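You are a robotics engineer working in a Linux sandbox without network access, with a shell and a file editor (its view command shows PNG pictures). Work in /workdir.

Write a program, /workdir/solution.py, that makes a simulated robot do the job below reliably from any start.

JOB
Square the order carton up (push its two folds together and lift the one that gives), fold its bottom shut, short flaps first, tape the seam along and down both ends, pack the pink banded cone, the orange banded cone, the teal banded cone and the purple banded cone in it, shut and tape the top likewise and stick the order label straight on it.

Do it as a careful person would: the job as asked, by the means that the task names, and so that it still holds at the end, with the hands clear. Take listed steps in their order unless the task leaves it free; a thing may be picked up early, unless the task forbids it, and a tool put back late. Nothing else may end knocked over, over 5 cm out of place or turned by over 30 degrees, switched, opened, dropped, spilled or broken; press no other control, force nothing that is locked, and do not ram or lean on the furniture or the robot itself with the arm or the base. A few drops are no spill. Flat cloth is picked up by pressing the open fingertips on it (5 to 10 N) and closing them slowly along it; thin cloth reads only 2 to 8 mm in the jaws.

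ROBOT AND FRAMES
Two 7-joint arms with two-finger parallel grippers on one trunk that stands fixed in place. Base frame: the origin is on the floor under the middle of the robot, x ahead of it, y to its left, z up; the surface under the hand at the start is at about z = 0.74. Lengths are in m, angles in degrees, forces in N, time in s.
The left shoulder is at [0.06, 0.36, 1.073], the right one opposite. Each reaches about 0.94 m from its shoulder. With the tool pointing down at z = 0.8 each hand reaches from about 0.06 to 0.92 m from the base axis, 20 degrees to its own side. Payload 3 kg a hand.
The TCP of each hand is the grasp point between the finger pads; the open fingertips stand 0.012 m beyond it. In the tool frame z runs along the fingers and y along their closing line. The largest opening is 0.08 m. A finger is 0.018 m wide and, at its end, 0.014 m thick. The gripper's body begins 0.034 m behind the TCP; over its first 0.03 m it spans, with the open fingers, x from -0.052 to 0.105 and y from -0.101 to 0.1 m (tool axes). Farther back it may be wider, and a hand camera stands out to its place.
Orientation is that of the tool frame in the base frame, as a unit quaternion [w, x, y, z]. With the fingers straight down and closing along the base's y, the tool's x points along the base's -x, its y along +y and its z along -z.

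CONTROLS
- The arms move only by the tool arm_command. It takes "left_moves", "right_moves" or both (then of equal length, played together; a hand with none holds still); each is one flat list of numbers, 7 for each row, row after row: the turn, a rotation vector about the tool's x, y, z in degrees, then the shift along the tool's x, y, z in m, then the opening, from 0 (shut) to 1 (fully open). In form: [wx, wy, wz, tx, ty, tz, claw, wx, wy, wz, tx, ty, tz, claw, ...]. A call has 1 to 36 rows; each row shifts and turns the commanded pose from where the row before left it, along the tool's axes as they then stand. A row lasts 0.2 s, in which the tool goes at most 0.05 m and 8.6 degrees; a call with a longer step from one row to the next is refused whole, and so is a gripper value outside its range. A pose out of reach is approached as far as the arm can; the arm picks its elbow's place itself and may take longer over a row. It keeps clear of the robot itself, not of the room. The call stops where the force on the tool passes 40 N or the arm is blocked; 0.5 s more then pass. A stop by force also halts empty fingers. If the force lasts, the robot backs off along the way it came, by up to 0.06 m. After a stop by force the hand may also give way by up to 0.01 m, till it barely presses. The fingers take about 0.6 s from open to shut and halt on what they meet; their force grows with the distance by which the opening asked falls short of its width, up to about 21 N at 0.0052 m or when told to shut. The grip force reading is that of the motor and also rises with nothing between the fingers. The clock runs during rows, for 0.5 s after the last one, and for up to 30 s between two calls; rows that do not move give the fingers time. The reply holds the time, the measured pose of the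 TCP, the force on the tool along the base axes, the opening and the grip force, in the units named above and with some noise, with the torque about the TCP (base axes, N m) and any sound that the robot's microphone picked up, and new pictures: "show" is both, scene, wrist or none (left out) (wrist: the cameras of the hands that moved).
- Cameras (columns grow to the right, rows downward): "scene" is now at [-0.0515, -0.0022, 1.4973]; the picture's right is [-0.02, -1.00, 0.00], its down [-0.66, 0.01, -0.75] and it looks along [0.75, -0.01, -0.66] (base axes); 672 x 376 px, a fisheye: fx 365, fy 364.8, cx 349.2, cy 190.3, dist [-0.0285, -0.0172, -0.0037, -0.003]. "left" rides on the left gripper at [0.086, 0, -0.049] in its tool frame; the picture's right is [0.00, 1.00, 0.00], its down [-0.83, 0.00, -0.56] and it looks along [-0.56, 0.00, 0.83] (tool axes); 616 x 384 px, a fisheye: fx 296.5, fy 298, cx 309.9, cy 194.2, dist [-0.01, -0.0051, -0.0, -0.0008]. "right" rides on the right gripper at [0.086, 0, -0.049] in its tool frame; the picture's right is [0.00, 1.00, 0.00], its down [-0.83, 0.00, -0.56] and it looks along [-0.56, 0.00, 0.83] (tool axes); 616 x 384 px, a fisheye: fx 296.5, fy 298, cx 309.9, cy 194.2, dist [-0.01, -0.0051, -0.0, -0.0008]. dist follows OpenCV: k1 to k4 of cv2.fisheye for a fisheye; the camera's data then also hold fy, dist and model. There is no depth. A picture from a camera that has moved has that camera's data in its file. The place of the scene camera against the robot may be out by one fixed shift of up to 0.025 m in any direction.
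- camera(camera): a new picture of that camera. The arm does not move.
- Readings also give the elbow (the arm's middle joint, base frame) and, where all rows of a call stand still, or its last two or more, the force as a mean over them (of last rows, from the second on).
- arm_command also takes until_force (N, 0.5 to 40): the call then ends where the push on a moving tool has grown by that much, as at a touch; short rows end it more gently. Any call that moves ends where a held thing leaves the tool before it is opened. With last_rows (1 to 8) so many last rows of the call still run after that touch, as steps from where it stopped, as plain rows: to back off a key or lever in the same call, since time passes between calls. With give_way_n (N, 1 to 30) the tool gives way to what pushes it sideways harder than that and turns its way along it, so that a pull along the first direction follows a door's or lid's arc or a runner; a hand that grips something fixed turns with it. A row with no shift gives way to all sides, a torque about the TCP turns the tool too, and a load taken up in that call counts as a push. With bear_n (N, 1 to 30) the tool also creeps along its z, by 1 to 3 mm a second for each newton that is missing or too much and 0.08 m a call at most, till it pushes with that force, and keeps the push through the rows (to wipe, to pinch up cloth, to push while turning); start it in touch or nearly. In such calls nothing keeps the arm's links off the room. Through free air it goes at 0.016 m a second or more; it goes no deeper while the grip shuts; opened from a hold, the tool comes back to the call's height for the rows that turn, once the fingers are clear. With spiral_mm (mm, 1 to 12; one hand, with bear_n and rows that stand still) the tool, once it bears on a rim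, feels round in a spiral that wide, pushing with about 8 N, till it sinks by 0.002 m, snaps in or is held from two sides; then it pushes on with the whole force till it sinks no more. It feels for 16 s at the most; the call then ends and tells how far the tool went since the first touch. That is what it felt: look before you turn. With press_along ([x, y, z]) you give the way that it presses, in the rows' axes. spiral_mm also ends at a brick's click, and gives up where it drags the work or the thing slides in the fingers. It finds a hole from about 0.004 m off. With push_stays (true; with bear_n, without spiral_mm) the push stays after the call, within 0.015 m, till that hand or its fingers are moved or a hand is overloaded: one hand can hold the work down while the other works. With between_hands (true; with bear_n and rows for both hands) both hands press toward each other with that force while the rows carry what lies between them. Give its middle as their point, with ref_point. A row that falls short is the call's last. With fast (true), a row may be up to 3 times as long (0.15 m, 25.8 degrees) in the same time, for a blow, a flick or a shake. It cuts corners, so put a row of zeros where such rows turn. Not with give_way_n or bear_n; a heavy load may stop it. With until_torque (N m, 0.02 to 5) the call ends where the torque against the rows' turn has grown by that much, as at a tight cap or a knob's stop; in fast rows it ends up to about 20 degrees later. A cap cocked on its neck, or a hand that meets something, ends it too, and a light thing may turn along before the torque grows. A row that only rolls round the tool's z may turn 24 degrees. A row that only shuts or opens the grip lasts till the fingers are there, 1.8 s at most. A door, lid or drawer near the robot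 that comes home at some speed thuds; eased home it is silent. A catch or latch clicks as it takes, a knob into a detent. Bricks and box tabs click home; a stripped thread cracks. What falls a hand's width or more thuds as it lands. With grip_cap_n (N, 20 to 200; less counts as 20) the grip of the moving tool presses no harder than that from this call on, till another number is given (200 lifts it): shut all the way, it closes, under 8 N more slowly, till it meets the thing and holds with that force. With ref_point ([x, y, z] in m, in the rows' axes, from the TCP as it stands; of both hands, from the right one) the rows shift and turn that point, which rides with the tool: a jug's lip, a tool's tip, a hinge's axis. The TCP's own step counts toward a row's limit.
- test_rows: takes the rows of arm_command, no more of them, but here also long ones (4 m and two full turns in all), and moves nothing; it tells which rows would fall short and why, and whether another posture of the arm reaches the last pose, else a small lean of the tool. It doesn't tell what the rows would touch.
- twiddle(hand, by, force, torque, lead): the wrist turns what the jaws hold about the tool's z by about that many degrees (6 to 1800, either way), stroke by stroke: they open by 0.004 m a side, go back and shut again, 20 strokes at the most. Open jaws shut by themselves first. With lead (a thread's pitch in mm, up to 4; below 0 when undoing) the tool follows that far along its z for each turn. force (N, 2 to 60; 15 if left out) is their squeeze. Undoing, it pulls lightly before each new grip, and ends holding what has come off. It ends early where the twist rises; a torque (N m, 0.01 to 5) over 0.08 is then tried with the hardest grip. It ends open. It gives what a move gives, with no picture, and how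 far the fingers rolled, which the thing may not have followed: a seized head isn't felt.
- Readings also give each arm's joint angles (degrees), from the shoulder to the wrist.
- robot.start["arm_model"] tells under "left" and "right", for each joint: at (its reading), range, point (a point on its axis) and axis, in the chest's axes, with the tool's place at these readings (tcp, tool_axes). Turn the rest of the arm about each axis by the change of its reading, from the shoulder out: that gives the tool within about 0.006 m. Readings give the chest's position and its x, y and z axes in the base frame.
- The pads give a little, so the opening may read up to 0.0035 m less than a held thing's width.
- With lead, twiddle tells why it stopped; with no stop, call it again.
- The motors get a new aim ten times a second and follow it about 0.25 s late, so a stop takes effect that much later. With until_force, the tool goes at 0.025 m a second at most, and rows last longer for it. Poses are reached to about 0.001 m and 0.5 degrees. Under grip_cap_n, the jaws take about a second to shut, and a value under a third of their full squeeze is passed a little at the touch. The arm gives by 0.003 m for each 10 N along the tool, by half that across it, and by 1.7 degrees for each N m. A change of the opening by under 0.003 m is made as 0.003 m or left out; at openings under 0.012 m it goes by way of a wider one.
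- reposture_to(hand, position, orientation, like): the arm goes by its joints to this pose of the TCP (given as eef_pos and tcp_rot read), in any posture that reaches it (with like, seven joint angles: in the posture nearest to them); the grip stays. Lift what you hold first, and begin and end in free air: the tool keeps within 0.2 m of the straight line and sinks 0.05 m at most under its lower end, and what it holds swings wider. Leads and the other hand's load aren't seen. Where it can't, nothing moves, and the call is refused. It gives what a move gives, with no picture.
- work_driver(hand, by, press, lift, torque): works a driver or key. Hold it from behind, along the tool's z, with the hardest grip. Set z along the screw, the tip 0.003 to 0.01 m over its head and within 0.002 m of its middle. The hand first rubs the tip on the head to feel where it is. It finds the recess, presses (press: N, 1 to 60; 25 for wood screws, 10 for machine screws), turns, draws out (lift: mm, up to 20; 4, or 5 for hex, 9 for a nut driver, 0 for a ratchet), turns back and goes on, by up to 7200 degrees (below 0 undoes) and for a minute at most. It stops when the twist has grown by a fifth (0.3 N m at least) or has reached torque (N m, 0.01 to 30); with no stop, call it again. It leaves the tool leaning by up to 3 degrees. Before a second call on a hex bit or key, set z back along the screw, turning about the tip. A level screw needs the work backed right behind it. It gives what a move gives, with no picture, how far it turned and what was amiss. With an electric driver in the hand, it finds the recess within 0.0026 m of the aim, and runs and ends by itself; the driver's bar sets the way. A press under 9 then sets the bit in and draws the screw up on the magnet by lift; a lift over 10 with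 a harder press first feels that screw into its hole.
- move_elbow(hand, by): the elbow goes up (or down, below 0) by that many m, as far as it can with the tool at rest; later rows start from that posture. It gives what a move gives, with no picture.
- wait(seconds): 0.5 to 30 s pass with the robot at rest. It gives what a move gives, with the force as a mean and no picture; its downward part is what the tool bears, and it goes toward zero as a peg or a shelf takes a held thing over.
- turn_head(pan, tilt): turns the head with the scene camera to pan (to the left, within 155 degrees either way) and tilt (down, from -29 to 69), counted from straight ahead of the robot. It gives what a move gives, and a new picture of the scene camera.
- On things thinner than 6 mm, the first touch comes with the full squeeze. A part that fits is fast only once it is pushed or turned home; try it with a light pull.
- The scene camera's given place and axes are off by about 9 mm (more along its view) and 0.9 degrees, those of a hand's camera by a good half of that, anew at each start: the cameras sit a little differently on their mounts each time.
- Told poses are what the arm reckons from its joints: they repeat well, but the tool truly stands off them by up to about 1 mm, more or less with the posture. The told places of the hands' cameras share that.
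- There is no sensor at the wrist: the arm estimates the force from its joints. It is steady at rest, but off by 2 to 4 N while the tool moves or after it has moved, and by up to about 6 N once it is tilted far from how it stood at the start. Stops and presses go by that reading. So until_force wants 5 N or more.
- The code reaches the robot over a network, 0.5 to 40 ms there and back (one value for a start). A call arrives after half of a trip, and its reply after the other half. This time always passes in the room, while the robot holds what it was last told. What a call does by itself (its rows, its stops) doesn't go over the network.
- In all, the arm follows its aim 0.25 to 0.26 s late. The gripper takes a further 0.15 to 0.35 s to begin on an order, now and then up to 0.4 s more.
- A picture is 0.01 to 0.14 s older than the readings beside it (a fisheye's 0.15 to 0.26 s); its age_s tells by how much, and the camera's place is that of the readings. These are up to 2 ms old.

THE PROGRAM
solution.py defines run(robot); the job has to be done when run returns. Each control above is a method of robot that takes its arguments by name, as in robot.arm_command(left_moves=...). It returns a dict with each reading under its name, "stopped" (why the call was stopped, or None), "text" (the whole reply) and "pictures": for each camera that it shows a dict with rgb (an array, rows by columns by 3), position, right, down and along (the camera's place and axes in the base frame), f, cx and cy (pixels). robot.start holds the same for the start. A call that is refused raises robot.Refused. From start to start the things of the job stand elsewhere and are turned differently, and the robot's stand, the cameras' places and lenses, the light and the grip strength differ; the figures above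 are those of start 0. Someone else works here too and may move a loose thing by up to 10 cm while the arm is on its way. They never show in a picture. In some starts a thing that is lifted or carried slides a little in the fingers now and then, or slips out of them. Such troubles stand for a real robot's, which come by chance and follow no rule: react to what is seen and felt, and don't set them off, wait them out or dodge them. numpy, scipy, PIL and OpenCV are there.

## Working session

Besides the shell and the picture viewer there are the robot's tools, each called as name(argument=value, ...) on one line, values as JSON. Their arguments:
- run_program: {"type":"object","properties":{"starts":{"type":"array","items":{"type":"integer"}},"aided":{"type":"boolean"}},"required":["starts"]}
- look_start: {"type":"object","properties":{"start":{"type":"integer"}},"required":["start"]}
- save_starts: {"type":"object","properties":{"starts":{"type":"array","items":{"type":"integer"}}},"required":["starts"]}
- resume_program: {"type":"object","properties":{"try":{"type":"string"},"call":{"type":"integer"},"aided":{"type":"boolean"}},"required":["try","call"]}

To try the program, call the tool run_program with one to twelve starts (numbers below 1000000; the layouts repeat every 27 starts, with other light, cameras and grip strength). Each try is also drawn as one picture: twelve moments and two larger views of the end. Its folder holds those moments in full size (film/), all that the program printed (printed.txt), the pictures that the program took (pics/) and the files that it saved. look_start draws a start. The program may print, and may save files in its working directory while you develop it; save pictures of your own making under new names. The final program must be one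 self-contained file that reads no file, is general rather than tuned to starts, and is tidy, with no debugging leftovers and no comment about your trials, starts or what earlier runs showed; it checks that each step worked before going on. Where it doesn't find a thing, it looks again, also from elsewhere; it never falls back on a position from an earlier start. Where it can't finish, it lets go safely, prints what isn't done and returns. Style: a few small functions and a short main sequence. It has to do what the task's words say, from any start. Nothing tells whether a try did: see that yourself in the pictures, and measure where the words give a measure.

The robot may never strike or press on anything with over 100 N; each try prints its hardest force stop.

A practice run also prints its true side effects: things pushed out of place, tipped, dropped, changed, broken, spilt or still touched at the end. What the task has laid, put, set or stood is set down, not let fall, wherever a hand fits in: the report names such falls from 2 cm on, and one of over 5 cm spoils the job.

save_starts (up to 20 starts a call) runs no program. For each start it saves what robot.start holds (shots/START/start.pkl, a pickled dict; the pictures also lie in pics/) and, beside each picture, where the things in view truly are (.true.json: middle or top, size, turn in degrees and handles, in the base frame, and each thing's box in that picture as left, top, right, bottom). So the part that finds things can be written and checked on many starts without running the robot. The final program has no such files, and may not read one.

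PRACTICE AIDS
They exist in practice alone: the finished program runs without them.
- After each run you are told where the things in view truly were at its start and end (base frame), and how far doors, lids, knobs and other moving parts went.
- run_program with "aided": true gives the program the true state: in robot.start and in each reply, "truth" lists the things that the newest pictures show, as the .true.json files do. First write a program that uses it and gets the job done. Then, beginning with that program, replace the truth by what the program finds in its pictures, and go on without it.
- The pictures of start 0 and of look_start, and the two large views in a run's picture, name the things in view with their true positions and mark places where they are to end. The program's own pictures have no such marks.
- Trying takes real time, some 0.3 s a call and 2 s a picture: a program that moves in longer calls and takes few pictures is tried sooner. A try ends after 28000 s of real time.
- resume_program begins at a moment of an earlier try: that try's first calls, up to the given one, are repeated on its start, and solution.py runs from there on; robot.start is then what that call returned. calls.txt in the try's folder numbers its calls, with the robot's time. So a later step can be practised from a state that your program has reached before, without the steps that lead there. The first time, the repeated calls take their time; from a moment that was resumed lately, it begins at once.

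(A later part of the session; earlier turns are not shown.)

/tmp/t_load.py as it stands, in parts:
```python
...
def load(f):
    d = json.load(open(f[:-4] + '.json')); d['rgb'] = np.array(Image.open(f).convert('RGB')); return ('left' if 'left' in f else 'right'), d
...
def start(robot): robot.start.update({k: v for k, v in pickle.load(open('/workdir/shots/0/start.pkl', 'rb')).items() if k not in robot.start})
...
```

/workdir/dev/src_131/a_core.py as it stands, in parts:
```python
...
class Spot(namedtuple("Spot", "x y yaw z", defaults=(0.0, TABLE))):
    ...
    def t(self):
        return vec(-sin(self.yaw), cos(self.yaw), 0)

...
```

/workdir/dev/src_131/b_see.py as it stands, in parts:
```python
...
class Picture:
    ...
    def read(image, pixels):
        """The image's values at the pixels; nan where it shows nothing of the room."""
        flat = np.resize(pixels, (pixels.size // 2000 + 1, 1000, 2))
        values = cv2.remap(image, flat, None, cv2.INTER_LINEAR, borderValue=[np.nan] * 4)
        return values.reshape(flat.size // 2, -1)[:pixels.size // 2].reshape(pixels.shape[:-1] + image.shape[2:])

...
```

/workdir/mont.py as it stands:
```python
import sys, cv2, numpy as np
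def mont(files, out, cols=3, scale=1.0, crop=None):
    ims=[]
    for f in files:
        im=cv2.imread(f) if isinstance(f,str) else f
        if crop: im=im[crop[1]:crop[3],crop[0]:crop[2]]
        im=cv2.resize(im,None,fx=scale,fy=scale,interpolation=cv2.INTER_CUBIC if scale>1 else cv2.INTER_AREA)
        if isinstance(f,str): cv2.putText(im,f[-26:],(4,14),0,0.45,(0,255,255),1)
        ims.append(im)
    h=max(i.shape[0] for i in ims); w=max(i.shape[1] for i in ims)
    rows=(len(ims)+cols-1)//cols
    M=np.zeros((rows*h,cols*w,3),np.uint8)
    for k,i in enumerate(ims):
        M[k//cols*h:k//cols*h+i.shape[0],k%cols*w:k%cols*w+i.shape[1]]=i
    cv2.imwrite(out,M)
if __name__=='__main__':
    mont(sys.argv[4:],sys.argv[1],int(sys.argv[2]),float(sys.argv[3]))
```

```bash
cd /workdir; cat src/f_seal.py src/g_main.py; cat /tmp/t_a.py; cat /tmp/t_load.py
```

```text
PLACES = (0.02, 0.048), (-0.02, 0.016), (0.02, -0.016), (-0.02, -0.048)    # of the cones in the carton


def flap_angle(room, top, out):
    """Finds the carton and how far its short or long upper flaps are folded inward."""
    return room.look("carton", flaps_shape(top, out), (-80, 110)).angle


def fold_short(room, top):
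    """Folds the short flaps so far in that they stay level."""
    bot = room.bot
    for attempt in attempts("the short flaps would not stay folded", 4):
        angle, spot = flap_angle(room, top, X), room.spots["carton"]
        if angle > 85.5:
            return
        ready, most = short_pose(top, angle, 1, 0.012), 174 + 3 * attempt
        fold = [short_pose(top, a, 1) for a in [*np.linspace(angle, most, 15), most, most, most, 140, 120, 90]]
        bot.fly(spot.paths(pair(raised(ready, 0.035), ready, *fold[::4])), claw=1)
        if bot.move(spot.paths(pair(ready)), until_force=10):
            bot.move(spot.paths(pair(*fold, raised(fold[-1], 0.1))), step=0.02)


def bear_down(bot):
    """Holds the shut flaps, and with them the carton, down under the right hand; False if it meets nothing."""
    bot.pinning = "right"
    return bot.press({"right": -Z}, 22, 3400, 0.021)


def fold_long(room, top, angle):
    """Shuts the long flaps and leaves the right hand holding both of them down; False if something was in the way."""
    bot, spot = room.bot, room.spots["carton"]
    point, axes = long_pose(top, angle, 1, 0.015)
    fold = [long_pose(top, a, 1) for a in np.linspace(angle, 90, 12)] + [long_pose(top, 90, 1, -0.004)]
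    across = [pin_pose(top, *place, 33, 0.002) for place in ((0, -0.039, 90), (0.045, -0.02, 100), (0.045, 0, 115))]
    bot.fly(spot.paths(joined(pair((point - 0.09 * axes[:, 2] + Z * 0.04, axes), *fold[::4]), {"right": across})), claw=1)
    if not (bot.move(spot.paths(pair((point, axes))), step=0.03) and bot.move(spot.paths(pair(*fold)), step=0.02)):
        return False
    bot.move(spot.paths({"left": [pin_pose(top, 0, 0.043, -90, 38, -0.008)], "right": across[:1]}), step=0.01)
    bot.move(spot.paths({"right": across[1:]}), step=0.01, turn=4)
    held = bear_down(bot)
    bot.move(spot.paths({"left": [pin_pose(top, 0, t, -90, 38, up) for t, up in ((0.06, 0.03), (0.15, 0.12))]}))
    return held


def take_gun(room, side=1):
    """Takes the gun up by its handle; with its plate up (side -1), the fingers slant in under that."""
    bot, hover = room.bot, handle_pose(0.22, 0.09)
    point, axes = low = handle_pose() if side > 0 else handle_pose(-0.005, -0.008, 29)
    for _ in attempts("the tape gun could not be taken"):
        bot.fly(room.spots["gun"].paths({"left": [hover, low]}), claw=0.8)
        spot = room.approach("gun", gun_shape(side), "left", lambda spot: spot.pose(hover))
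        bot.move({"left": spot.pose((point - 0.055 * axes[:, 2], axes))})
        if bot.move({"left": spot.pose(low)}, until_force=8) and 0.018 < bot.grip("left", 0) < 0.026:
            bot.move({"left": spot.pose(raised(low, 0.1))}, step=0.02)
            if bot.move({"left": spot.pose(raised(low, 0.3))}) and bot.opening("left") > 0.018:
                return
        bot.grip("left", 0.8)


def turn_gun(bot):
    """Hangs the gun, which the left hand holds by its wrong side, from the right hand, and takes it back turned round."""
    def beside(gap, lean, roller=-Z):
        return vec(0.47, gap - 0.1, 1.24), frame(-Y, roller) @ rot(Y, lean)

    spin = [(vec(0.47, -0.1, 1.33), frame(-Z, x)) for x in (-Y, -X, Y)]
    bot.fly({"left": [beside(0.17, 26, X), beside(0.17, 26), beside(0, 26)], "right": [raised(spin[0], 0.06), *spin]})
    bot.grip("right", 0.8)
    bot.move({"left": [beside(0.17, 26), beside(0, 26)]})
    bot.move({"right": spin[0]}, step=0.02)
    must(bot.grip("right", 0) > 0.018, "the tape gun could not be handed over")
    bot.grip("left", 0.9)
    for hand, path in (("left", beside(0.17, 8)), ("right", spin), ("left", beside(0, 8))):
        bot.move({hand: path}, step=0.03)
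    bot.grip("left", 0)
    bot.grip("right", 0.8)
    bot.shift({"right": Z * 0.06})
    bot.move({"left": [beside(0.17, 8), beside(0.17, 8, X)]})


def lay_flat(room):
    """Takes the gun that stands on edge by its roll, and leans it over in its own place till it settles on its side."""
    bot, spot, place = room.bot, room.spots.pop("gun on edge"), room.gun_place.shifted(-0.105, -0.03)
    bot.fly(spot.paths({"left": [on_edge_pose(0, 0.18), on_edge_pose()]}), claw=1)
    bot.move({"left": spot.pose(on_edge_pose(0, 0.05))})
    if bot.move({"left": spot.pose(on_edge_pose())}, until_force=7) and bot.grip("left", 0) > 0.04:
        bot.fly(place.paths({"left": [on_edge_pose(0, 0.25), on_edge_pose(48)]}))
        bot.move({"left": place.pose(on_edge_pose(48, 0.06))})
        bot.move({"left": place.pose(on_edge_pose(48))}, until_force=7)
    bot.grip("left", 1)
    bot.shift({"left": -0.06 * bot.aim["left"][1][:, 2]}, step=0.005)


def fetch_gun(room, top):
    """Finds the gun that was lost, slides the carton clear of it and takes it up the right way round."""
    for _ in attempts("the tape gun could not be laid flat"):
        side, spot = room.search_gun()
        name = "gun" if side else "gun on edge"
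        room.spots[name] = spot
        bring(room, Need(high_clasp(top, 0.025), BOX, (-15, 25), name), top, shut=True)
        if side:
            break
        lay_flat(room)
    take_gun(room, side)
    if side < 0:
        turn_gun(room.bot)


def gun_slip(bot):
    """How far the gun has slid and drooped in the left hand, as the camera there sees its roll of tape."""
    picture, (point, axes) = bot.picture("left"), bot.pose("left")

    def score(tries, size):
        turns = Rotation.from_euler("y", tries[:, 2:3], degrees=True).as_matrix() @ axes.T
        hubs, width = HUB + tries[:, None, :3] * [1, 1, 0], 0.0002 + 0.006 * size
        band, beside = (point + np.hstack([ring(hubs, 0.038 + way, 72), ring(hubs, 0.0535 - way, 72)]) @ turns
                        for way in (width, -width))
        step = np.linalg.norm(picture.sample(band) - picture.sample(beside), axis=-1)
        marks = step / (step + 0.3) + picture.sample(band, "tape")
        return np.nansum(marks, 1) / (np.isfinite(marks).sum(1) + 5)

    best = anneal(score, vec(-0.03, -0.004, -5, 0), vec(0.03, 0.004, 35, 0), 2000)
    must(bot.opening("left") > 0.018 and score(best[None], 0.3)[0] > 0.8, "the tape gun is not in the hand")
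    return {"slide": best[0], "droop": best[2]}


def put_gun(room):
    """Lays the held gun back in its place; False if it was lost."""
    bot, spot, ahead = room.bot, room.gun_place, 0
    if bot.claw["left"] > 0 or bot.opening("left") < 0.018:
        return False
    bot.fly(spot.paths({"left": [handle_pose(0.3), handle_pose()]}))
    with suppress(Failed):
        ahead = -gun_slip(bot)["slide"]
    bot.move({"left": spot.pose(handle_pose(0.11, ahead))})
    bot.move({"left": spot.pose(handle_pose(0.001, ahead))}, step=0.01)
    held, room.spots["gun"] = bot.opening("left") > 0.018, spot
    bot.grip("left", 0.8)
    bot.shift({"left": Z * 0.1})
    return held


def return_gun(room, top):
    for _ in attempts("the tape gun could not be put back", 4):
        if put_gun(room):
            return
        with suppress(Failed):
            fetch_gun(room, top)


class Taping:
    """The tape gun in the left hand at the carton's upper seam."""

    def __init__(self, room, top):
        self.bot, self.spot, self.top = room.bot, room.spots["carton"], top
        self.grasp, self.shut, self.pry = gun_slip(self.bot), self.bot.opening("left"), 0

    def roll(self, *places, step=0.005, turn=8):
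        poses = [self.spot.pose(roller_pose(self.top, *place, **self.grasp, pry=self.pry)) for place in places]
        self.bot.heard = ""
        must(self.bot.move({"left": poses}, step=step, turn=turn) and self.bot.opening("left") > 0.018, "the tape run broke off")
        return self.bot.heard

    def along_wall(self, way, places, effort):
        """Twists the roller onto an end wall, a little harder wherever the tape is not heard to go on."""
        self.pry = (3.5 + effort) * way
        for place in places:
            for _ in range(3):
                if "rip" in self.roll(place):
                    break
                self.pry += 1.5 * way

    def onto_top(self):
        """Takes the roller over the near corner and finds the height at which it bears on the flaps."""
        self.roll((-0.12, 0.008, -3), (-0.117, 0.019, -3))
        self.pry = (self.bot.opening("left") - self.shut) / PRYING
        self.roll((-0.099, 0.019, -3))
        must(self.bot.press({"left": -Z}, 7.9, 2850, 0.022), "the roller found no carton")
        sunk = self.bot.aim["left"][0][2] - self.spot.z - roller_pose(self.top, 0, 0.01, -3, **self.grasp)[0][2]
        self.spot, self.pry = self.spot.shifted(z=sunk), (self.bot.opening("left") - self.shut) / PRYING


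def run_tape(room, top, effort):
    """Rolls tape up the near wall, along the seam and down the far wall, and cuts it by tipping the gun."""
    bot, spot = room.bot, room.spots["carton"]
    side_pin = [spot.pose(pin_pose(top, 0, -0.058, 90, 38, up)) for up in (0.02, 0)]
    bot.fly(spot.paths({"left": [roller_pose(top, *place) for place in (*WAY_IN, (0, 0.01, 15), FAR_END[-1])]}))
    gun = Taping(room, top)
    gun.roll(*WAY_IN, step=0.045)
    gun.along_wall(1, NEAR_END, effort)
    gun.onto_top()
    gun.roll((-0.075, 0.01, -8))    # leaning back keeps the handle off the right wrist
    bot.move({"right": [raised(bot.aim["right"], 0.025), side_pin[0]]})
    bot.move({"right": side_pin[1]}, step=0.01)
    bear_down(bot)
    gun.roll((0, 0.01, 12), (0.104, 0.009, 25), step=0.008)
    gun.roll((0.118, 0.014, 35), (0.129, 0.008, 47), (0.129, -0.012, 58))
    gun.along_wall(-1, FAR_END, effort)
    any("snap" in gun.roll((0.121, -0.05, lean), turn=3) for lean in (40, 35, 30))
    gun.roll((0.145, -0.05, 40))
    gun.roll((0.145, 0.05, 25), WAY_IN[0], step=0.02)


def taped(room, pictures, line):
    """Whether there is tape along a line on the carton: its colour or, where it gleams, a change from the card beside it."""
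    tape, *bare = (room.spots["carton"].place(np.vstack([line + Y * t for t in ts]))
                   for ts in ((-0.006, 0.006), (-0.045, -0.045), (0.045, 0.045)))
    seen = []
    for picture in pictures:
        change = np.fmin(*(np.linalg.norm(picture.sample(tape) - picture.sample(beside), axis=-1) for beside in bare))
        seen.append((picture.sample(tape, "tape") > 0.5) | (change > 0.2))
    return np.any(seen, 0).mean() > 0.85


def tape_on_top(room, top):
    return taped(room, room.pictures, np.linspace(vec(-0.095, 0, top + 0.002), vec(0.095, 0, top + 0.002), 12))


def tape_down_end(room, top, end):
    """Whether the tape runs down the far (end 1) or near (-1) wall; its gloss can hide it from one side."""
    spot, pictures = room.spots["carton"], []
    leg = np.linspace(vec(0.109 * end, 0, top - 0.012), vec(0.109 * end, 0, top - 0.048), 3)
    for s, t, up in ((0.195, 0.01, 0.03), (0.21, 0.06, 0.1), (0.18, -0.01, 0.01)):
        view = spot.pose((vec(s * end, t, top + up), frame(-Z, Y)))
        room.bot.fly({"left": [raised(view, 0.1), view]}, claw=0)
        room.bot.move({"left": view})
        pictures.append(room.bot.picture("left"))
        if taped(room, pictures, leg):
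            return True
    return False


def seal(room, top):
    """Shuts and tapes the carton's upper end, short flaps first."""
    bot, begun, effort = room.bot, False, 0
    for _ in attempts("the seam could not be taped", 5):
        bot.pinning = None
        if begun:
            bring(room, sealing(top), top, shut=True)
        angle = 40 if begun else flap_angle(room, top, Y)
        if angle < 30:
            fold_short(room, top)
        if not fold_long(room, top, angle):
            continue
        begun, aimed_at = True, room.spots["carton"]
        if not room.look("carton", shut_shape(top), hands=["left"], reach=0.03).spot.near(aimed_at, 0.016, 8):
            continue    # the carton has slid, so the right hand may miss one flap
        with suppress(Failed):
            take_gun(room)
            run_tape(room, top, effort)
            effort += 4
        bot.pinning = None
        return_gun(room, top)
        room.look("carton", shut_shape(top))
        if tape_on_top(room, top) and all(tape_down_end(room, top, end) for end in (-1, 1)):
            return


def turn_over(room):
    """Turns the carton bottom down and takes it to a place where its top can be sealed."""
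    for _ in attempts("the carton could not be turned over"):
        wish = room.plan(sealing(UPRIGHT), bring(room, LIFTING, INVERTED, shut=True))[0]
        if flip(room, room.plan(LOWERING, wish)[0]):
            break
    bring(room, sealing(UPRIGHT), UPRIGHT, shut=False)


def splay(room):
    """Bends the top flaps outward, out of the packing hand's way."""
    bot, spot = room.bot, room.spots["carton"]
    for pose, most, rest in ((long_pose, -105, -50), (short_pose, -60, -20)):
        ready = pose(UPRIGHT, 0, -1, 0.008)
        bend = [pose(UPRIGHT, angle, -1) for angle in [*range(0, most - 1, -15), most + 20, rest]]
        bot.fly(spot.paths(pair(raised(ready, 0.07), *bend[::3])), claw=1)
        bot.move(spot.paths(pair(ready, *bend, raised(bend[-1], 0.08))), step=0.02)
    must(flap_angle(room, UPRIGHT, Y) < -35, "the top flaps would not stay open")


def regain_cone(room, colour):
    """Stands a cone that was lost in packing aside again, with the carton taken out of the way meanwhile."""
    room.spots["lost cone"] = room.search_cone(colour)._replace(yaw=room.spots["carton"].yaw)
    room.spots["open carton"] = bring(room, MAKING_WAY, UPRIGHT, shut=False)
    del room.spots["lost cone"]
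    recover_cone(room, colour)
    clear_bench(room)
    del room.spots["open carton"]
    bring(room, sealing(UPRIGHT), UPRIGHT, shut=False)


def reseat(room, colour, pose):
    """Takes up a cone that has slipped into the carton and sets it down at the pose; one that lies is out of the hand's reach."""
    bot, spot = room.bot, room.spots["carton"]
    for _ in range(3):
        fit = locate(room.overhead(spot, 0.45), cone_shape(colour), spot, (0.09, 0.09, 0))
        s, t, _ = spot.local(fit.spot.at())
        if clear_fit(fit) and abs(s) < 0.04 and abs(t) < 0.056:
            hold = spot.pose(packing_poses(s, t)[1])
            bot.fly({"right": [raised(hold, 0.21), hold]}, claw=0.8)
            with suppress(Failed):
                lift_cone(bot, hold)
                return put_cone(bot, pose, 0.115)
    print("The %s cone slipped into the carton and could not be set down anew." % colour)


def pack(room, colour, place):
    """Stands a cone at that place (s, t) in the carton, and looks whether it is in."""
    (axes, pose), inside = packing_poses(*place), lattice(np.linspace(-0.1, 0.1, 51), np.linspace(-0.07, 0.07, 36), UPRIGHT)
    for _ in attempts("the %s cone could not be packed" % colour, 5):
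        spot, slipped = room.spots["carton"], True
        with suppress(Failed):
            held = pick_cone(room, colour, 0.086, [rot(Z, spot.yaw) @ axes], spot)
            put_cone(room.bot, spot.pose(pose), 0.21, back=(room.spots[colour].at(z=0.086), held))
            slipped = False
        if min(np.nansum(picture.sample(spot.place(inside), colour)) for picture in room.overhead(spot, 0.45)) > 12:
            del room.spots[colour]
            if slipped:
                reseat(room, colour, spot.pose(pose))
            return
        regain_cone(room, colour)


def take_label(room):
    """Peels the label off its feeder by the end that stands proud."""
    bot, end = room.bot, vec(-0.053, 0, 0.082)
    for _ in attempts("the label could not be taken"):
        path = [label_pose(end + off, 35) for off in (Z * 0.1 - X * 0.06, -X * 0.05, 0)]
        bot.fly(joined(room.spots["label"].paths({"right": path}), room.spots["carton"].paths({"right": lay_path()})), claw=0.4)
        spot = room.approach("label", label_shape, "right", lambda spot: spot.pose(path[0]))
        bot.move({"right": spot.pose(path[1])})
        bot.move({"right": spot.pose(path[2])}, step=0.01)
        bot.grip("right", 0)
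        bot.move({"right": [spot.pose(label_pose(end + (s, 0, z), 35)) for s, z in ((-0.01, 0.01), (-0.03, 0.05))]}, step=0.005)
        bot.move({"right": spot.pose(label_pose(end + (-0.05, 0, 0.19), 35))}, step=0.01)
        bare = bot.picture("right").sample(spot.place(label_shape(0).patches["white"]), "slate")
        if np.nanmean(bare) > 0.4 or bot.opening("right") > 0.0002:
            return


def dab(bot, spot, s):
    """Presses the label on under the left fingertips."""
    bot.move({"left": [raised(bot.aim["left"], 0.02), *(spot.pose(dab_pose(s, up)) for up in (0.015, 0))]}, step=0.01)
    bot.press({"left": -Z}, 12, 3000, 0.02)


def hold_label(bot, spot):
    """Brings the left hand onto the far end of the label that the right hand still holds."""
    point, axes = dab_pose(0.04, 0.02)
    bot.pinning = "right"
    bot.fly(spot.paths({"left": [(point - 0.14 * axes[:, 2], axes), dab_pose(0.04), dab_pose(-0.04)]}), claw=0)
    bot.pinning = None
    bot.move({"left": spot.pose((point, axes))}, step=0.03)
    dab(bot, spot, 0.04)


def stick_label(room):
    """Rolls the label down on the carton's top and presses it on."""
    bot = room.bot
    spot = bring(room, LABELLING, UPRIGHT, shut=True)
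    take_label(room)
    lay = lay_path()
    bot.move(spot.paths({"right": [raised(lay[0], 0.07), raised(lay[0], 0.02)]}), step=0.02, turn=4)
    bot.move(spot.paths({"right": lay}), step=0.005)
    hold_label(bot, spot)
    bot.grip("right", 0.2)
    bot.move(spot.paths({"right": peel_path()}), step=0.005)
    bot.shift({"right": Z * 0.05 - spot.t * 0.2})
    for s in (0, -0.04):
        dab(bot, spot, s)
    place = room.spots["label"] = spot.shifted(0, LABEL_LINE)
    must(room.look("label", stuck_shape).spot.near(place, 0.03, 6), "the label is not straight")


# ---------------------------------------------------------------- the job

def begin_bottom(room):
    """The short flaps keep the carton square while it is taken to where it can be taped."""
    fold_short(room, INVERTED)
    bring(room, sealing(INVERTED), INVERTED, shut=False)


def pack_all(room):
    for colour, place in zip(CONES, PLACES):
        pack(room, colour, place)


def let_go(room):
    """Lays the gun down if it is in the hand, opens both hands and takes them up."""
    bot = room.bot
    bot.pinning = None
    put_gun(room)
    bot.shift(dict.fromkeys(SIDE, 0 * Z), claw=0.6)
    bot.clear()


STEPS = (("find the things", Room.find_all),
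         ("stand the cones aside", clear_bench),
         ("open the carton out", open_out),
         ("stand it up", stand_up),
         ("square it", square_up),
         ("fold the short bottom flaps", begin_bottom),
         ("shut and tape the bottom", lambda room: seal(room, INVERTED)),
         ("turn the carton over", turn_over),
         ("open its top wide", splay),
         ("pack the cones", pack_all),
         ("shut and tape the top", lambda room: seal(room, UPRIGHT)),
         ("stick the label on", stick_label))


def run(robot):
    room = Room(Bot(robot))
    for number, (_, step) in enumerate(STEPS):
        try:
            step(room)
        except (Failed, robot.Refused) as trouble:
            print("Stopped: %s. Not done: %s." % (trouble, ", ".join(name for name, _ in STEPS[number:])))
            break
    let_go(room)
def prep13(room):
    restore(room, '131_start5013')
    room.spots.update(pink=Spot(0.556, -0.7), orange=Spot(0.407, -0.601), teal=Spot(0.626, -0.6), purple=Spot(0.516, -0.6))
def prep18(room):
    restore(room, '131_start5018')
    for c in CONES: del room.spots[c]
    room.spots['carton'] = Spot(0.45, 0.08, 5)
def run(robot):
    start(robot)
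    if robot.start['clock'] < 600: dev_run(robot, [('prep', prep13)] + STEPS[2:5])
    else: dev_run(robot, [('prep', prep18)] + STEPS[-2:])
import json, glob
from PIL import Image
def load(f):
    d = json.load(open(f[:-4] + '.json')); d['rgb'] = np.array(Image.open(f).convert('RGB')); return ('left' if 'left' in f else 'right'), d
def restore(room, run):
    P = [f for f in sorted(glob.glob('/workdir/runs/%s/pics/*.png' % run)) if '/000_' not in f][:6]
    shots = [load(f) for f in P]; bot = room.bot; calibrate(bot, shots)
    room.pictures = [Picture(d, bot.mount[h], bot.white[h]) for h, d in shots]
    room.spots.update({name: _locate(room.pictures, *search).spot for name, search in SEARCH.items()}); room.gun_place = room.spots['gun']
def start(robot): robot.start.update({k: v for k, v in pickle.load(open('/workdir/shots/0/start.pkl', 'rb')).items() if k not in robot.start})
KEYS = 'find bench open stand square short bottom flip splay pack top label'.split()
STEPS = [(k, f) for k, (_, f) in zip(KEYS, STEPS)] + [('end', let_go)]
```

```bash
cd /workdir; ls runs/133_start5018 runs/133_start5018/*/ | head -60; tail -55 runs/133_start5018/calls.txt | cut -c1-220; cat src/dbg.py
```

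```text
runs/133_start5018:
calls.txt
f002.pkl
f003.pkl
f006.pkl
film
film.png
log.txt
p001_bring.look_left.pkl
p002_bring.look_right.pkl
p003_take_label.approach_right.pkl
p004_stick_label.take_label_right.pkl
p005_stick_label.look_left.pkl
p006_stick_label.look_right.pkl
pics
printed.txt
solution.py
st_end.pkl
st_label.pkl
st_prep.pkl

runs/133_start5018/film/:
00_0s.png
01_58s.png
02_91s.png
03_146s.png
04_228s.png
05_321s.png
06_494s.png
07_643s.png
08_793s.png
09_980s.png
10_1149s.png
11_1388s.png

runs/133_start5018/pics/:
838_left.json
838_left.png
840_right.json
840_right.png
846_right.json
846_right.png
853_right.json
853_right.png
879_left.json
879_left.png
881_right.json
881_right.png
765 1287.2 s arm_command
766 1288.9 s arm_command
767 1290.8 s arm_command
768 1293.3 s arm_command
769 1294.8 s arm_command
770 1307.2 s arm_command
771 1309.5 s reposture_to
772 1311.7 s reposture_to
773 1313.0 s arm_command
774 1314.0 s wait
775 1314.0 s camera
776 1315.1 s wait
777 1315.1 s camera
778 1318.2 s arm_command
779 1321.0 s reposture_to
780 1322.8 s arm_command
781 1323.5 s arm_command
782 1324.5 s wait
783 1324.6 s camera
784 1325.8 s arm_command
785 1327.3 s arm_command
786 1328.4 s arm_command
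787 1331.3 s arm_command
788 1334.8 s arm_command
789 1335.8 s wait
790 1335.8 s camera
791 1338.7 s arm_command
792 1342.2 s arm_command
793 1344.4 s arm_command
794 1347.6 s reposture_to
795 1350.2 s arm_command
796 1351.7 s arm_command
797 1353.6 s arm_command
798 1354.3 s arm_command
799 1355.0 s arm_command
800 1355.7 s arm_command
801 1357.3 s arm_command
802 1360.8 s arm_command
803 1363.1 s arm_command
804 1365.2 s arm_command
805 1365.9 s arm_command
806 1366.6 s arm_command
807 1368.7 s arm_command
808 1369.4 s arm_command
809 1370.1 s arm_command
810 1373.6 s arm_command
811 1376.9 s reposture_to
812 1379.5 s reposture_to
813 1381.8 s arm_command
814 1382.8 s wait
815 1382.8 s camera
816 1383.8 s wait
817 1383.8 s camera
818 1386.1 s arm_command
819 1387.8 s arm_command

# ---- debugging
import pickle, sys, time, os, traceback
np.set_printoptions(precision=4, suppress=True, linewidth=220)
TRUTH = {}; SEEN = {}; LOG = open('log.txt', 'w'); NPIC = [0]; NCALL = [0]
def log(*a): print(*a, file=LOG, flush=True)
def where(k=2):
    f = sys._getframe(k); names = []
    while f and f.f_code.co_name != 'run':
        if f.f_code.co_name not in ('call', 'dcall', 'move', 'shift', 'dmove', '<lambda>', '<listcomp>', '<dictcomp>', 'dev_run', 'dlocate', 'dplan', 'grip', '<genexpr>'): names.append(f.f_code.co_name)
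        f = f.f_back
    return '/'.join(names[::-1][-2:])
_move, _call, _picture, _locate, _plan = Bot.move, Bot.call, Bot.picture, locate, Room.plan
fmt = lambda s: '%.0f,%.0f,%.1f' % (s[0] * 1000, s[1] * 1000, s[2])
def note(rep):
    for t in rep.get('truth') or []:
        if isinstance(t, dict): TRUTH[t['name']] = t
def dcall(self, control, **a):
    NCALL[0] += 1
    try: r = _call(self, control, **a)
    except Exception as e: log('REFUSED', where(), control, str(e)[:150]); raise
    for l in self.reply['text'].split('\n'):
        if 'out of reach' in l: log('  SHORT', where(), l[:6], l[l.find('row'):][:110])
    if control == 'reposture_to' and (self.reply['stopped'] or np.abs(np.subtract(a['like'], self.reply[a['hand'] + '_joint angles'])).max() > 25):
        log('  swing', a['hand'], np.round(a['like']), 'got', np.round(self.reply[a['hand'] + '_joint angles']), self.reply['stopped'] or '')
    return r
def dmove(self, paths, *a, **k):
    r = _move(self, paths, *a, **k); rep = self.reply; w = where(); s = '[%d %.0f] %s' % (NCALL[0], rep['clock'], w); bad = not r
    for h, path in paths.items():
        q, Q = path[-1] if isinstance(path, list) else path; p, R = self.pose(h)
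        ang = np.degrees(np.linalg.norm(Rotation.from_matrix(R.T @ Q).as_rotvec()))
        s += ' | %s %s e%s a%.0f F%s o%.0f' % (h[0], ','.join('%.0f' % v for v in p * 1000), ','.join('%.0f' % v for v in (p - q) * 1000), ang, ','.join('%.0f' % v for v in self.force(h)), self.opening(h) * 1000)
        if ('run_tape' in w or 'roll' in w) and h == 'left': s += ' T%.2f O%.1f' % (vec(*rep['left_torque']) @ R[:, 2], self.opening(h) * 1000)
        if ang > 4 or np.linalg.norm(p - q) > .015: s += ' !q' + ','.join('%.0f' % v for v in rep[h + '_joint angles']); bad = True
    heard = [l[:60] for l in rep['text'].split('\n') if l.startswith('heard')]
    if bad or heard or not ('fly' in w or 'clear' in w.split('/')[-1:] or 'survey' in w): log(s.replace('-0,', '0,').replace('-0 ', '0 '), ('STOP ' + rep['stopped'][:70]) if rep['stopped'] else '', *heard)
    return r
def dpicture(self, hand):
    self.call('wait', seconds=0.5); NCALL[0] += 1
    rep = self.robot.camera(camera=hand); data = rep['pictures'][hand]; TRUTH.clear(); note(rep); NPIC[0] += 1
    for n, t in TRUTH.items():
        if n in ('order label', 'label feeder', 'red tape gun') or 'banded cone' in n:
            v = vec(*t['centre'], t.get('yaw', 0) / 1000 * ('cone' not in n), t.get('tilt', 0) / 1000) * 1000
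            if n in SEEN and np.abs(v - SEEN[n]).max() > 4 and not (n == 'red tape gun' and self.opening('left') < .03): log('  MOVED', where(), n, np.round(SEEN[n]), np.round(v))
            if not (n == 'red tape gun' and self.opening('left') < .03): SEEN[n] = v
    pickle.dump(dict(data=data, mount=self.mount[hand], white=self.white[hand], truth=dict(TRUTH), hand=hand), open('p%03d_%s_%s.pkl' % (NPIC[0], where().replace('/', '.'), hand), 'wb'))
    p = Picture(data, self.mount[hand], self.white[hand]); p.truth = dict(TRUTH); p.n = NPIC[0]; return p
def true_carton(T):
    P = {k: np.array(t['centre'] if 'wall' in n else t['pivot']) for k in ('left', 'right', 'front', 'back') for n, t in T.items() if n.startswith('order carton ' + k) and ('flap' in n or 'centre' in t)}
    A = [unit(t['axis']) for n, t in T.items() if 'flap' in n and n.split()[2] in ('front', 'back')]
    C = [(P[a] + P[b]) / 2 for a, b in (('left', 'right'), ('front', 'back')) if a in P and b in P]
    return fmt([*C[-1][:2], (np.degrees(np.arctan2(A[0][1], A[0][0])) + 60) % 180 - 60]) if C and A else '?'
def dlocate(pictures, shape, guess, spread, angles=(0, 0)):
    f = _locate(pictures, shape, guess, spread, angles); T = {}
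    for p in pictures: T.update(getattr(p, 'truth', {}))
    w = where(); c = 'carton' if any('card' == k for k in shape(0).patches) else ''
    log('  fit', w, [getattr(p, 'n', 0) for p in pictures if hasattr(p, 'n')], *shape(0).patches, fmt(f.spot), 'a%.0f c%.2f s%.2f' % f[1:], 'guess', fmt(guess), *(['true', true_carton(T), ' '.join('%s=%.0f' % (''.join(x[0] for x in n[13:].split()), t['now']) for n, t in sorted(T.items()) if 'now' in t and abs(t['now']) > 1.5)] if c and T else []))
    if hasattr(pictures[0], 'n'): pickle.dump(dict(pics=[p.n for p in pictures], lines=[f.spot.place(l) for l in shape(f.angle).lines], fit=(tuple(f.spot), *f[1:]), guess=tuple(guess), spread=spread, angles=angles, shape=(shape.__qualname__.split('.')[0], {k: c.cell_contents for k, c in zip(shape.__code__.co_freevars, shape.__closure__ or ()) if k in ('top', 'out')})), open('f%03d.pkl' % pictures[-1].n, 'wb'))
    return f
def dplan(self, *a):
    s, c = _plan(self, *a); log('  plan', where(), fmt(s), 'cost %.2f here %.2f' % (c(s), c(self.spots['carton']))); return s, c
Bot.move, Bot.call, Bot.picture, locate, Room.plan = dmove, dcall, dpicture, dlocate, dplan
_slip = gun_slip
def gun_slip(bot):
    r = _slip(bot); log('  slip %.1f mm %.1f deg grip %.1f' % (r['slide'] * 1000, r['droop'], bot.reply['left_finger_force'])); return r
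_taped = taped
def taped(room, pictures, points):
    r = _taped(room, pictures, points); P = room.spots['carton'].place(points + Y * .006)
    log('  taped', where(), [p.n for p in pictures], r, ''.join('%d' % min(9, v * 10) for v in np.nan_to_num([p.sample(P, 'tape') for p in pictures]).max(0)))
    pickle.dump((pictures[0].n, tuple(room.spots['carton']), points), open('tape%03d.pkl' % pictures[0].n, 'wb')); return r
_attempts = attempts; ONCE = []
def attempts(what, count=3):
    for k in _attempts(what, count):
        if k > ('could not be slid' in what or 'would not stay' in what or 'brought' in what): log('AGAIN', what)
        if k and any(w in what for w in ONCE): raise Failed('debug stop')
        yield k
def dev_run(robot, steps, resume=None):
    """steps: list of (name, fn(room)); resume: (run folder, step name)"""
    if resume:
        st = pickle.load(open('/workdir/runs/%s/st_%s.pkl' % resume, 'rb')); start = dict(robot.start)
        robot.start.update({k: v for k, v in pickle.load(open('/workdir/shots/0/start.pkl', 'rb')).items() if k not in start})
    bot = Bot(robot); room = Room(bot)
    if resume:
        bot.aim, bot.claw, bot.mount, bot.white, NCALL[0], NPIC[0] = st['bot']; room.spots = {k: Spot(*v) for k, v in st['spots'].items()}; room.__dict__.update(st['more']); room.gun_place = room.spots['gun']
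        steps = steps[[n for n, _ in steps].index(resume[1]):]
    for name, fn in steps:
        pickle.dump(dict(bot=(bot.aim, bot.claw, bot.mount, bot.white, NCALL[0], NPIC[0]), spots={k: tuple(v) for k, v in room.spots.items()}, more={k: v for k, v in room.__dict__.items() if k in ('angle',)}), open('st_%s.pkl' % name, 'wb'))
        log('=====', name, 'after call', NCALL[0])
        try: fn(room)
        except Exception as e: log(traceback.format_exc()[-500:]); print('FAILED', name, repr(e)[:100]); return
```

```bash
cd /workdir; cat runs/133_start5018/printed.txt; python3 - <<'E'
import pickle,glob,numpy as np
for f in sorted(glob.glob('runs/133_start5018/p00*.pkl')):
    d=pickle.load(open(f,'rb')); T=d['truth']
    print(f.split('/')[-1],[(n[13:],np.round(t.get('centre',t.get('pivot')),3).tolist()) for n,t in T.items() if 'carton' in n and ('wall' in n or 'left top' in n)][:3])
E
python3 mont.py /tmp/m.png 3 0.8 runs/133_start5018/pics/8{38,40,46,53,79,81}*.png
```

```text
p001_bring.look_left.pkl [('left top flap', [0.393, 0.13, 0.859]), ('left wall', [0.355, 0.129, 0.802]), ('back wall', [0.464, 0.058, 0.802])]
p002_bring.look_right.pkl [('left top flap', [0.393, 0.13, 0.859]), ('left wall', [0.355, 0.129, 0.802]), ('back wall', [0.464, 0.058, 0.802])]
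p003_take_label.approach_right.pkl [('back wall', [0.464, 0.058, 0.802]), ('left top flap', [0.393, 0.13, 0.859]), ('left wall', [0.355, 0.129, 0.802])]
p004_stick_label.take_label_right.pkl [('back wall', [0.508, 0.062, 0.802]), ('left top flap', [0.426, 0.121, 0.859]), ('left wall', [0.389, 0.114, 0.802])]
p005_stick_label.look_left.pkl [('left top flap', [0.425, 0.12, 0.859]), ('back wall', [0.507, 0.061, 0.802]), ('left wall', [0.388, 0.113, 0.802])]
p006_stick_label.look_right.pkl [('left top flap', [0.425, 0.12, 0.859]), ('back wall', [0.507, 0.061, 0.802]), ('left wall', [0.388, 0.113, 0.802])]
```

View /tmp/m.png

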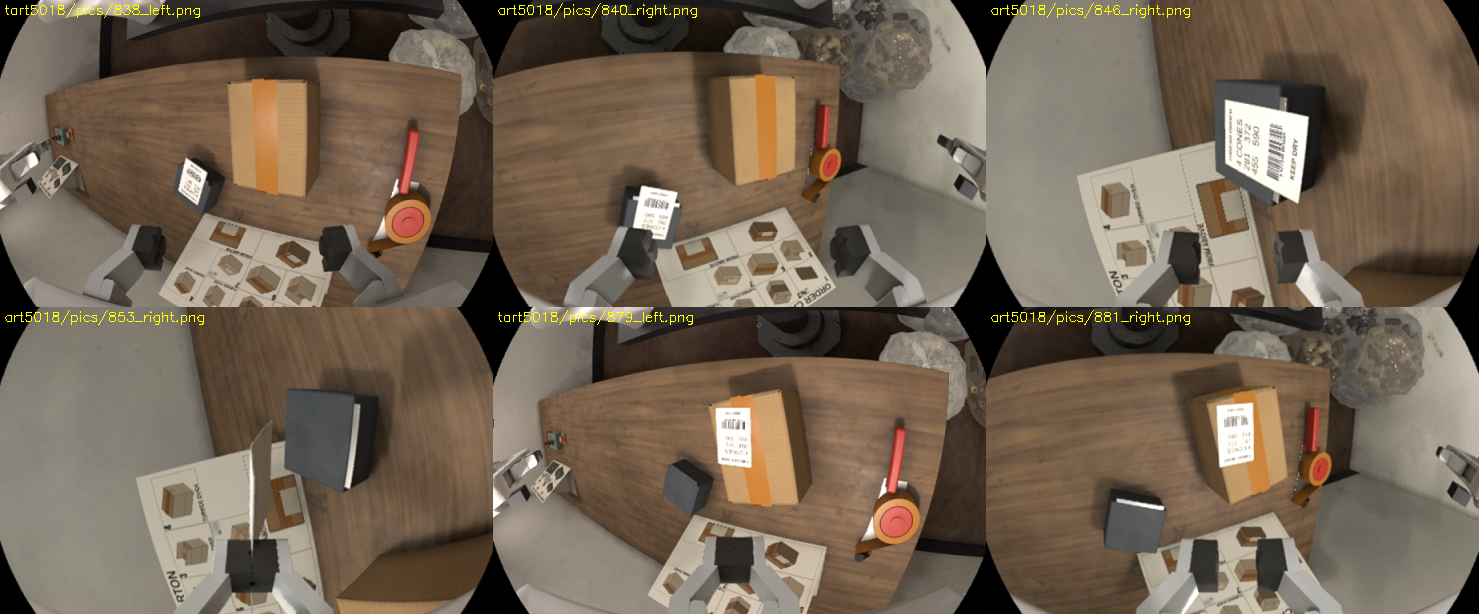

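```bash
cd /workdir; ls dev | head -50; cat mk.sh; cat /tmp/ed.py; python3 - <<'E'
import json
d=json.load(open('shots/18/pics/000_scene.true.json')) if __import__('os').path.exists('shots/18/pics/000_scene.true.json') else None
print(str(d)[:1500])
E
ls shots | tr '\n' ' '; ls /tmp/*.py | tr '\n' ' '
```

```text
base.py
dbg.py
e1.py
e10.py
e11.py
e12.py
e13.py
e14.py
e15.py
e16.py
e17.py
e18.py
e19.py
e2.py
e20.py
e21.py
e22.py
e23.py
e24.py
e25.py
e26.py
e27.py
e28.py
e29.py
e3.py
e4.py
e5.py
e6.py
e7.py
e8.py
e9.py
kin.py
off.py
s1.py
s2.py
s3.py
solution_debug_111.py
src_112
src_119
src_120
src_125
src_131
start.py
steps.py
#!/bin/bash
cd /workdir; cat "$@" > solution.py; python3 -m py_compile solution.py
def ed(f,*pairs):
    s=open('/workdir/src/'+f).read()
    for a,b in zip(pairs[::2],pairs[1::2]):
        assert s.count(a)==1,(s.count(a),a)
        s=s.replace(a,b)
    open('/workdir/src/'+f,'w').write(s)
def redef(f,name,new):
    import re
    s=open('/workdir/src/'+f).read(); m=re.search(r'^( *)def %s\(.*\n(?:(?:\1 .*)?\n)*'%name,s,re.M); assert m,name
    tail=m.group(0)[len(m.group(0).rstrip('\n')):]
    open('/workdir/src/'+f,'w').write(s[:m.start()]+new.strip('\n')+tail+s[m.end():])
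{'time_s': 0.0, 'things': [{'name': 'pink banded cone', 'centre': [0.455, -0.083, 0.787], 'size': [0.046, 0.044, 0.095], 'yaw': 139.0, 'tilt': 0, 'foot_top_z': [0.74, 0.835], 'box': [420, 195, 443, 227]}, {'name': 'order carton inside', 'top': [0.402, 0.271, 0.818], 'size': [0.198, 0.138], 'yaw': -93.0}, {'name': 'orange banded cone', 'centre': [0.583, -0.242, 0.787], 'size': [0.046, 0.044, 0.095], 'yaw': -137.0, 'tilt': 0, 'foot_top_z': [0.74, 0.835], 'box': [482, 164, 504, 196]}, {'name': 'teal banded cone', 'centre': [0.364, -0.031, 0.787], 'size': [0.046, 0.044, 0.095], 'yaw': -119.0, 'tilt': 0, 'foot_top_z': [0.74, 0.835], 'box': [394, 224, 417, 258]}, {'name': 'purple banded cone', 'centre': [0.369, -0.171, 0.787], 'size': [0.046, 0.044, 0.095], 'yaw': 125.0, 'tilt': 0, 'foot_top_z': [0.74, 0.835], 'box': [453, 232, 481, 265]}, {'name': 'order label', 'centre': [0.599, -0.057, 0.815], 'size': [0.076, 0.114, 0.0], 'yaw': -85.0, 'tilt': 0, 'foot_top_z': [0.814, 0.816], 'box': [412, 139, 443, 174]}, {'name': 'label feeder', 'centre': [0.625, -0.055, 0.777], 'size': [0.12, 0.118, 0.075], 'yaw': -85.0, 'tilt': 0, 'foot_top_z': [0.74, 0.815], 'box': [401, 133, 451, 184]}, {'name': 'order carton left wall', 'centre': [0.459, 0.298, 0.748], 'moves': 'turns', 'axis': [-1.0, 0.06, 0.0], 'pivot': [0.454, 0.223, 0.749], 'now': 2.0, 'shut_open': [90.0, 0.0], 'box': [242, 172, 312, 218]}, {'name': 'order carton left top flap', 'centre': [0.554, 0.293, 0.748], 'handles': [[0.583, 0.29
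0 1 10 11 12 13 14 15 16 17 18 19 2 20 21 22 23 24 25 26 3 4 5 6 7 8 9 /tmp/c1.py /tmp/c2.py /tmp/c3.py /tmp/c4.py /tmp/c5.py /tmp/c6.py /tmp/ca.py /tmp/cb.py /tmp/cc.py /tmp/cd.py /tmp/chk.py /tmp/clr.py /tmp/clr2.py /tmp/cm.py /tmp/cs.py /tmp/cs2.py /tmp/drift.py /tmp/dry.py /tmp/dry2.py /tmp/e1.py /tmp/e2.py /tmp/ed.py /tmp/f.py /tmp/f2.py /tmp/f3.py /tmp/fa.py /tmp/fb.py /tmp/fp.py /tmp/gs.py /tmp/gt.py /tmp/lay.py /tmp/lay2.py /tmp/lib.py /tmp/ls.py /tmp/m1.py /tmp/m10.py /tmp/m11.py /tmp/m12.py /tmp/m2.py /tmp/m3.py /tmp/m4.py /tmp/m5.py /tmp/m6.py /tmp/m7.py /tmp/m8.py /tmp/m9.py /tmp/map.py /tmp/mem.py /tmp/mw.py /tmp/nudge.py /tmp/p1.py /tmp/p2.py /tmp/p3.py /tmp/p4.py /tmp/pa.py /tmp/pc.py /tmp/pd.py /tmp/pin.py /tmp/q.py /tmp/q1.py /tmp/q2.py /tmp/q3.py /tmp/q4.py /tmp/q5.py /tmp/q6.py /tmp/q7.py /tmp/q8.py /tmp/reach.py /tmp/reg.py /tmp/show.py /tmp/snaps.py /tmp/snaps2.py /tmp/sol.py /tmp/sv.py /tmp/sv1.py /tmp/sw.py /tmp/t2.py /tmp/t3.py /tmp/t3h.py /tmp/t4.py /tmp/t4h.py /tmp/t5.py /tmp/t_a.py /tmp/t_cone.py /tmp/t_cone2.py /tmp/t_drop.py /tmp/t_dry.py /tmp/t_edge.py /tmp/t_gun.py /tmp/t_in.py /tmp/t_lab.py /tmp/t_lab2.py /tmp/t_lab3.py /tmp/t_lab4.py /tmp/t_lie.py /tmp/t_load.py /tmp/t_pack.py /tmp/t_res.py /tmp/t_x.py /tmp/tl.py /tmp/tp.py /tmp/v1.py /tmp/v2.py /tmp/v3.py /tmp/v4.py /tmp/x1.py /tmp/x2.py 
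```

```bash
cd /workdir; cat /tmp/dry2.py | head -50; cat /tmp/lib.py | head -30; ls /tmp/*.pkl 2>/dev/null; grep -n "def shut_shape" -A22 src/b_see.py;  grep -n "def stuck_shape" -A10 src/b_see.py
```

```text
# dry run: kinematics and clearances only
__name__='x'; exec(open('/tmp/p1.py').read()); exec(open('/tmp/map.py').read())
def where():
    f=sys._getframe(2); n=[]
    while f and f.f_code.co_name!='<module>': n.append(f.f_code.co_name); f=f.f_back
    return '/'.join([x for x in n[::-1] if x not in('<lambda>','shift','grip','s_open')][-2:])
class Rob:
    Refused=KeyError
    start=ST
class DB(Bot):
    def __init__(s):
        Bot.__init__(s,Rob); s.q={h:vec(*ST[h+'_joint angles']) for h in SIDE}; s.W={}
    def note(s,k,v):
        s.W[k]=max(s.W.get(k,-1e9),v)
    def call(s,c,**a):
        if c=='reposture_to': s.q[a['hand']]=vec(*a['like'])
        return True
    def pose(s,h): return s.aim[h] if hasattr(s,'q') else Bot.pose(s,h)
    def move(s,paths,step=.045,turn=8,claw=None,**o):
        paths={h:p if isinstance(p,list) else [p] for h,p in paths.items()}; w=where(); s.prev=getattr(s,'last',''); s.last=s.prev if 'clear' in w[-5:] else w; w+='<'+s.prev if 'clear' in w[-5:] else ''
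        for h,rows in s.rows(paths,.04,12).items():
            for _,pose in rows:
                s.q[h],e=s.arms[h].inverse(pose,s.q[h])
                if e>.008: s.note(w+' '+h[0]+' reach',e*1000)
                wo=['edge','lane']+(list(CONES) if 'cone' in w else [])+(['gun'] if 'gun' in w else [])+(['label'] if 'take_label' in w else []); G=s.room.gaps(pose[0]+HAND@pose[1].T,wo); g=G.min(); nm=[n for n,bl in BLOCKS.items() if n in s.room.spots and n not in wo for _ in bl][G.argmin()]
                if g<-.002 and "flip" in w: print(w,h,(pose[0]*1000).round(),pose[1][:,0].round(2),round(g*1000), HAND[np.argmin([s.room.gaps((pose[0]+pose[1]@q)[None],wo).min() for q in HAND])])
                if g<.006: s.note(w+' '+h[0]+' gap:'+nm,-g*1000)
            s.aim[h]=rows[-1][1]
        return True
    def press(s,*a,**k): return True
    heard=property(lambda s:'rip snap',lambda s,v:0)
    def opening(s,h): return {"lift_cone":.033,"swing_up":.003,"pick_cone":.033,'put_cone':.033,'stand_up':.003,'carry':.003,'let_go':0}.get(where().split('/')[-1],.022)
    def lag(s,h): return Y*SIDE[h]*.008
    def picture(s,h): return None
def dlook(s,name,shape,angles=(90,90),**k):
    s.n=getattr(s,'n',0)+(angles==(20,120)); s.pictures=[]; w=sys._getframe(2).f_code.co_name; w2=sys._getframe(1).f_code.co_name; s.k=getattr(s,'k',0)+(w=='fold_short'); top=sys._getframe(1).f_locals.get('top')
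    s.angle={(2,60):23,(20,120):21 if s.n==1 else 89}.get(angles,{'splay':-53,'fold_short':(0 if top==INVERTED else -25) if s.k in(1,4) else 90,'seal':0 if top==INVERTED else -53}.get(w,90)); return Fit(s.spots[name],90 if 'reach' in k else s.angle,1,1)
Room.overhead=lambda s,spot,h:[type("P",(),dict(sample=lambda *a:np.ones(99)))()]
def dappr(s,name,hand,hover,shape=None): s.bot.move({hand:hover(s.spots[name])}); return s.spots[name]
Room.look,Room.approach=dlook,dappr
_plan=Room.plan
def dplan(s,*a):
    r=_plan(s,*a); s.out.append('%s(%.1f)'%(fmt(r[0]),r[1](r[0]))); return r
Room.plan=dplan
_route=Room.route
def droute(s,body,a,b):
    w=_route(s,body,a,b); G=s.gaps(spread_out(body,np.array(w)),['lane']); s.out.append('[route %.0f %.0f]'%(G[0].min()*1000,G[1:].min()*1000)); return w
Room.route=droute
tape_on_top=lambda room,top:sys._getframe(1).f_code.co_name=='seal'
taped=lambda *a:True
import pickle, glob, sys, time, os
os.chdir('/workdir'); sys.path.append('/workdir')
for f in sorted(glob.glob('/workdir/src/[a-z]_*.py')): exec(compile(open(f).read(), f, 'exec'))
np.set_printoptions(precision=4, suppress=True, linewidth=200)
from mont import mont

def loadp(f, b=None):
    d = pickle.load(open(f, 'rb')); h = d['hand']; p = Picture(d['data'], d['mount'] if b is None else b.mount[h], d.get('white', 0) if b is None else b.white[h]); p.truth = d['truth']; p.hand = h; return p
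class Fake:
    def __init__(s): s.mount = {h: np.zeros(6) for h in SIDE}; s.white = {}
def bgr(a): return np.ascontiguousarray(np.clip(np.nan_to_num(a), 0, 255).astype(np.uint8)[..., ::-1])
def draw(p, items, k=1):
    im = cv2.resize(bgr(p.data['rgb']), None, fx=k, fy=k, interpolation=cv2.INTER_CUBIC)
    for shape, spot in items:
        for l in shape.lines: cv2.polylines(im, [np.int32(((p.pixels(spot.place(l)) + .5) * k - .5) * 16)], False, (0, 255, 0), 1, cv2.LINE_AA, 4)
    return im
/tmp/D.pkl
/tmp/ca.pkl
/tmp/cs.pkl
/tmp/fa.pkl
/tmp/mounts.pkl
/tmp/rooms.pkl
/tmp/rooms27.pkl
316:def shut_shape(top):
317-    """The carton with its upper flaps shut."""
318-    card, lines = walls(90, top)
319-    rim = corners(90, top + 0.001, 0.001)
320-    return lambda _: Shape(card, lines + outline(*rim, rim[0]))
321-
322-
323-def stuck_shape(_):
324-    """The label on the carton's top."""
325-    white = lattice((-0.05, -0.038, 0, 0.025, 0.05), (-0.032, 0.032), UPRIGHT + 0.003)
326-    return Shape({"white": white}, rectangle((-0.057, 0.057), (-0.038, 0.038), UPRIGHT + 0.003))
323:def stuck_shape(_):
324-    """The label on the carton's top."""
325-    white = lattice((-0.05, -0.038, 0, 0.025, 0.05), (-0.032, 0.032), UPRIGHT + 0.003)
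326-    return Shape({"white": white}, rectangle((-0.057, 0.057), (-0.038, 0.038), UPRIGHT + 0.003))
```

```bash
cd /workdir; cat > /tmp/o1.py <<'E'
exec(open('/tmp/lib.py').read())
ST=pickle.load(open('shots/0/start.pkl','rb'))
class Rob: start=ST; Refused=KeyError
R=pickle.load(open('/tmp/rooms27.pkl','rb'))
print(type(R), str(R[list(R)[0]] if isinstance(R,dict) else R[0])[:600])
E
python3 /tmp/o1.py; head -20 /tmp/p1.py
```

```text
<class 'dict'> {'edge': (np.float64(0.3454263173382696), np.float64(0.0), np.float64(0.0), 0.74), 'leaflet': (np.float64(0.7709532789915335), np.float64(0.21507239142891849), np.float64(3.698282870881278), 0.74), 'gun': (np.float64(0.7216967908587245), np.float64(0.3952619493975996), np.float64(7.218557533544253), 0.74), 'label': (np.float64(0.564807695931241), np.float64(-0.10683471735250843), np.float64(3.7274854932392913), 0.74), 'carton': (np.float64(0.5227714193969674), np.float64(0.13525423927269623), np.float64(10.793205989859038), 0.74), 'pink': (np.float64(0.5419906074194828), np.float64(-0.28349449
exec(open('/tmp/lib.py').read())
ST=pickle.load(open('shots/0/start.pkl','rb')); B=pickle.load(open('/tmp/mounts.pkl','rb'))
if not os.path.exists('/tmp/rooms.pkl'):
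    R={}
    for d in sorted(B):
        b=Fake(); b.__dict__=B[d]; P=[loadp(f,b) for f in sorted(glob.glob(d+'/p0*.pkl'))]
        R[d[14:]]={n:tuple(locate(P,*s).spot) for n,s in SEARCH.items()}
    pickle.dump(R,open('/tmp/rooms.pkl','wb'))
R=pickle.load(open('/tmp/rooms.pkl','rb'))
b=Fake(); b.arms={h:Arm(ST,h) for h in SIDE}
def ik(paths):
    o=''
    for h,path in paths.items():
        q=vec(*b.arms[h].posture(path)); E=0; m=99
        for p in path:
            q,e=b.arms[h].inverse(p,q); E=max(E,e); m=min(m,(q-b.arms[h].limits[:,0]).min(),(b.arms[h].limits[:,1]-q).min())
        o+=' %s e%.0f m%.0f'%(h[0],E*1000,m)
    return o
fmt=lambda s:'%.0f,%.0f,%.0f'%(s[0]*1000,s[1]*1000,s[2])
if __name__=='__main__':
```

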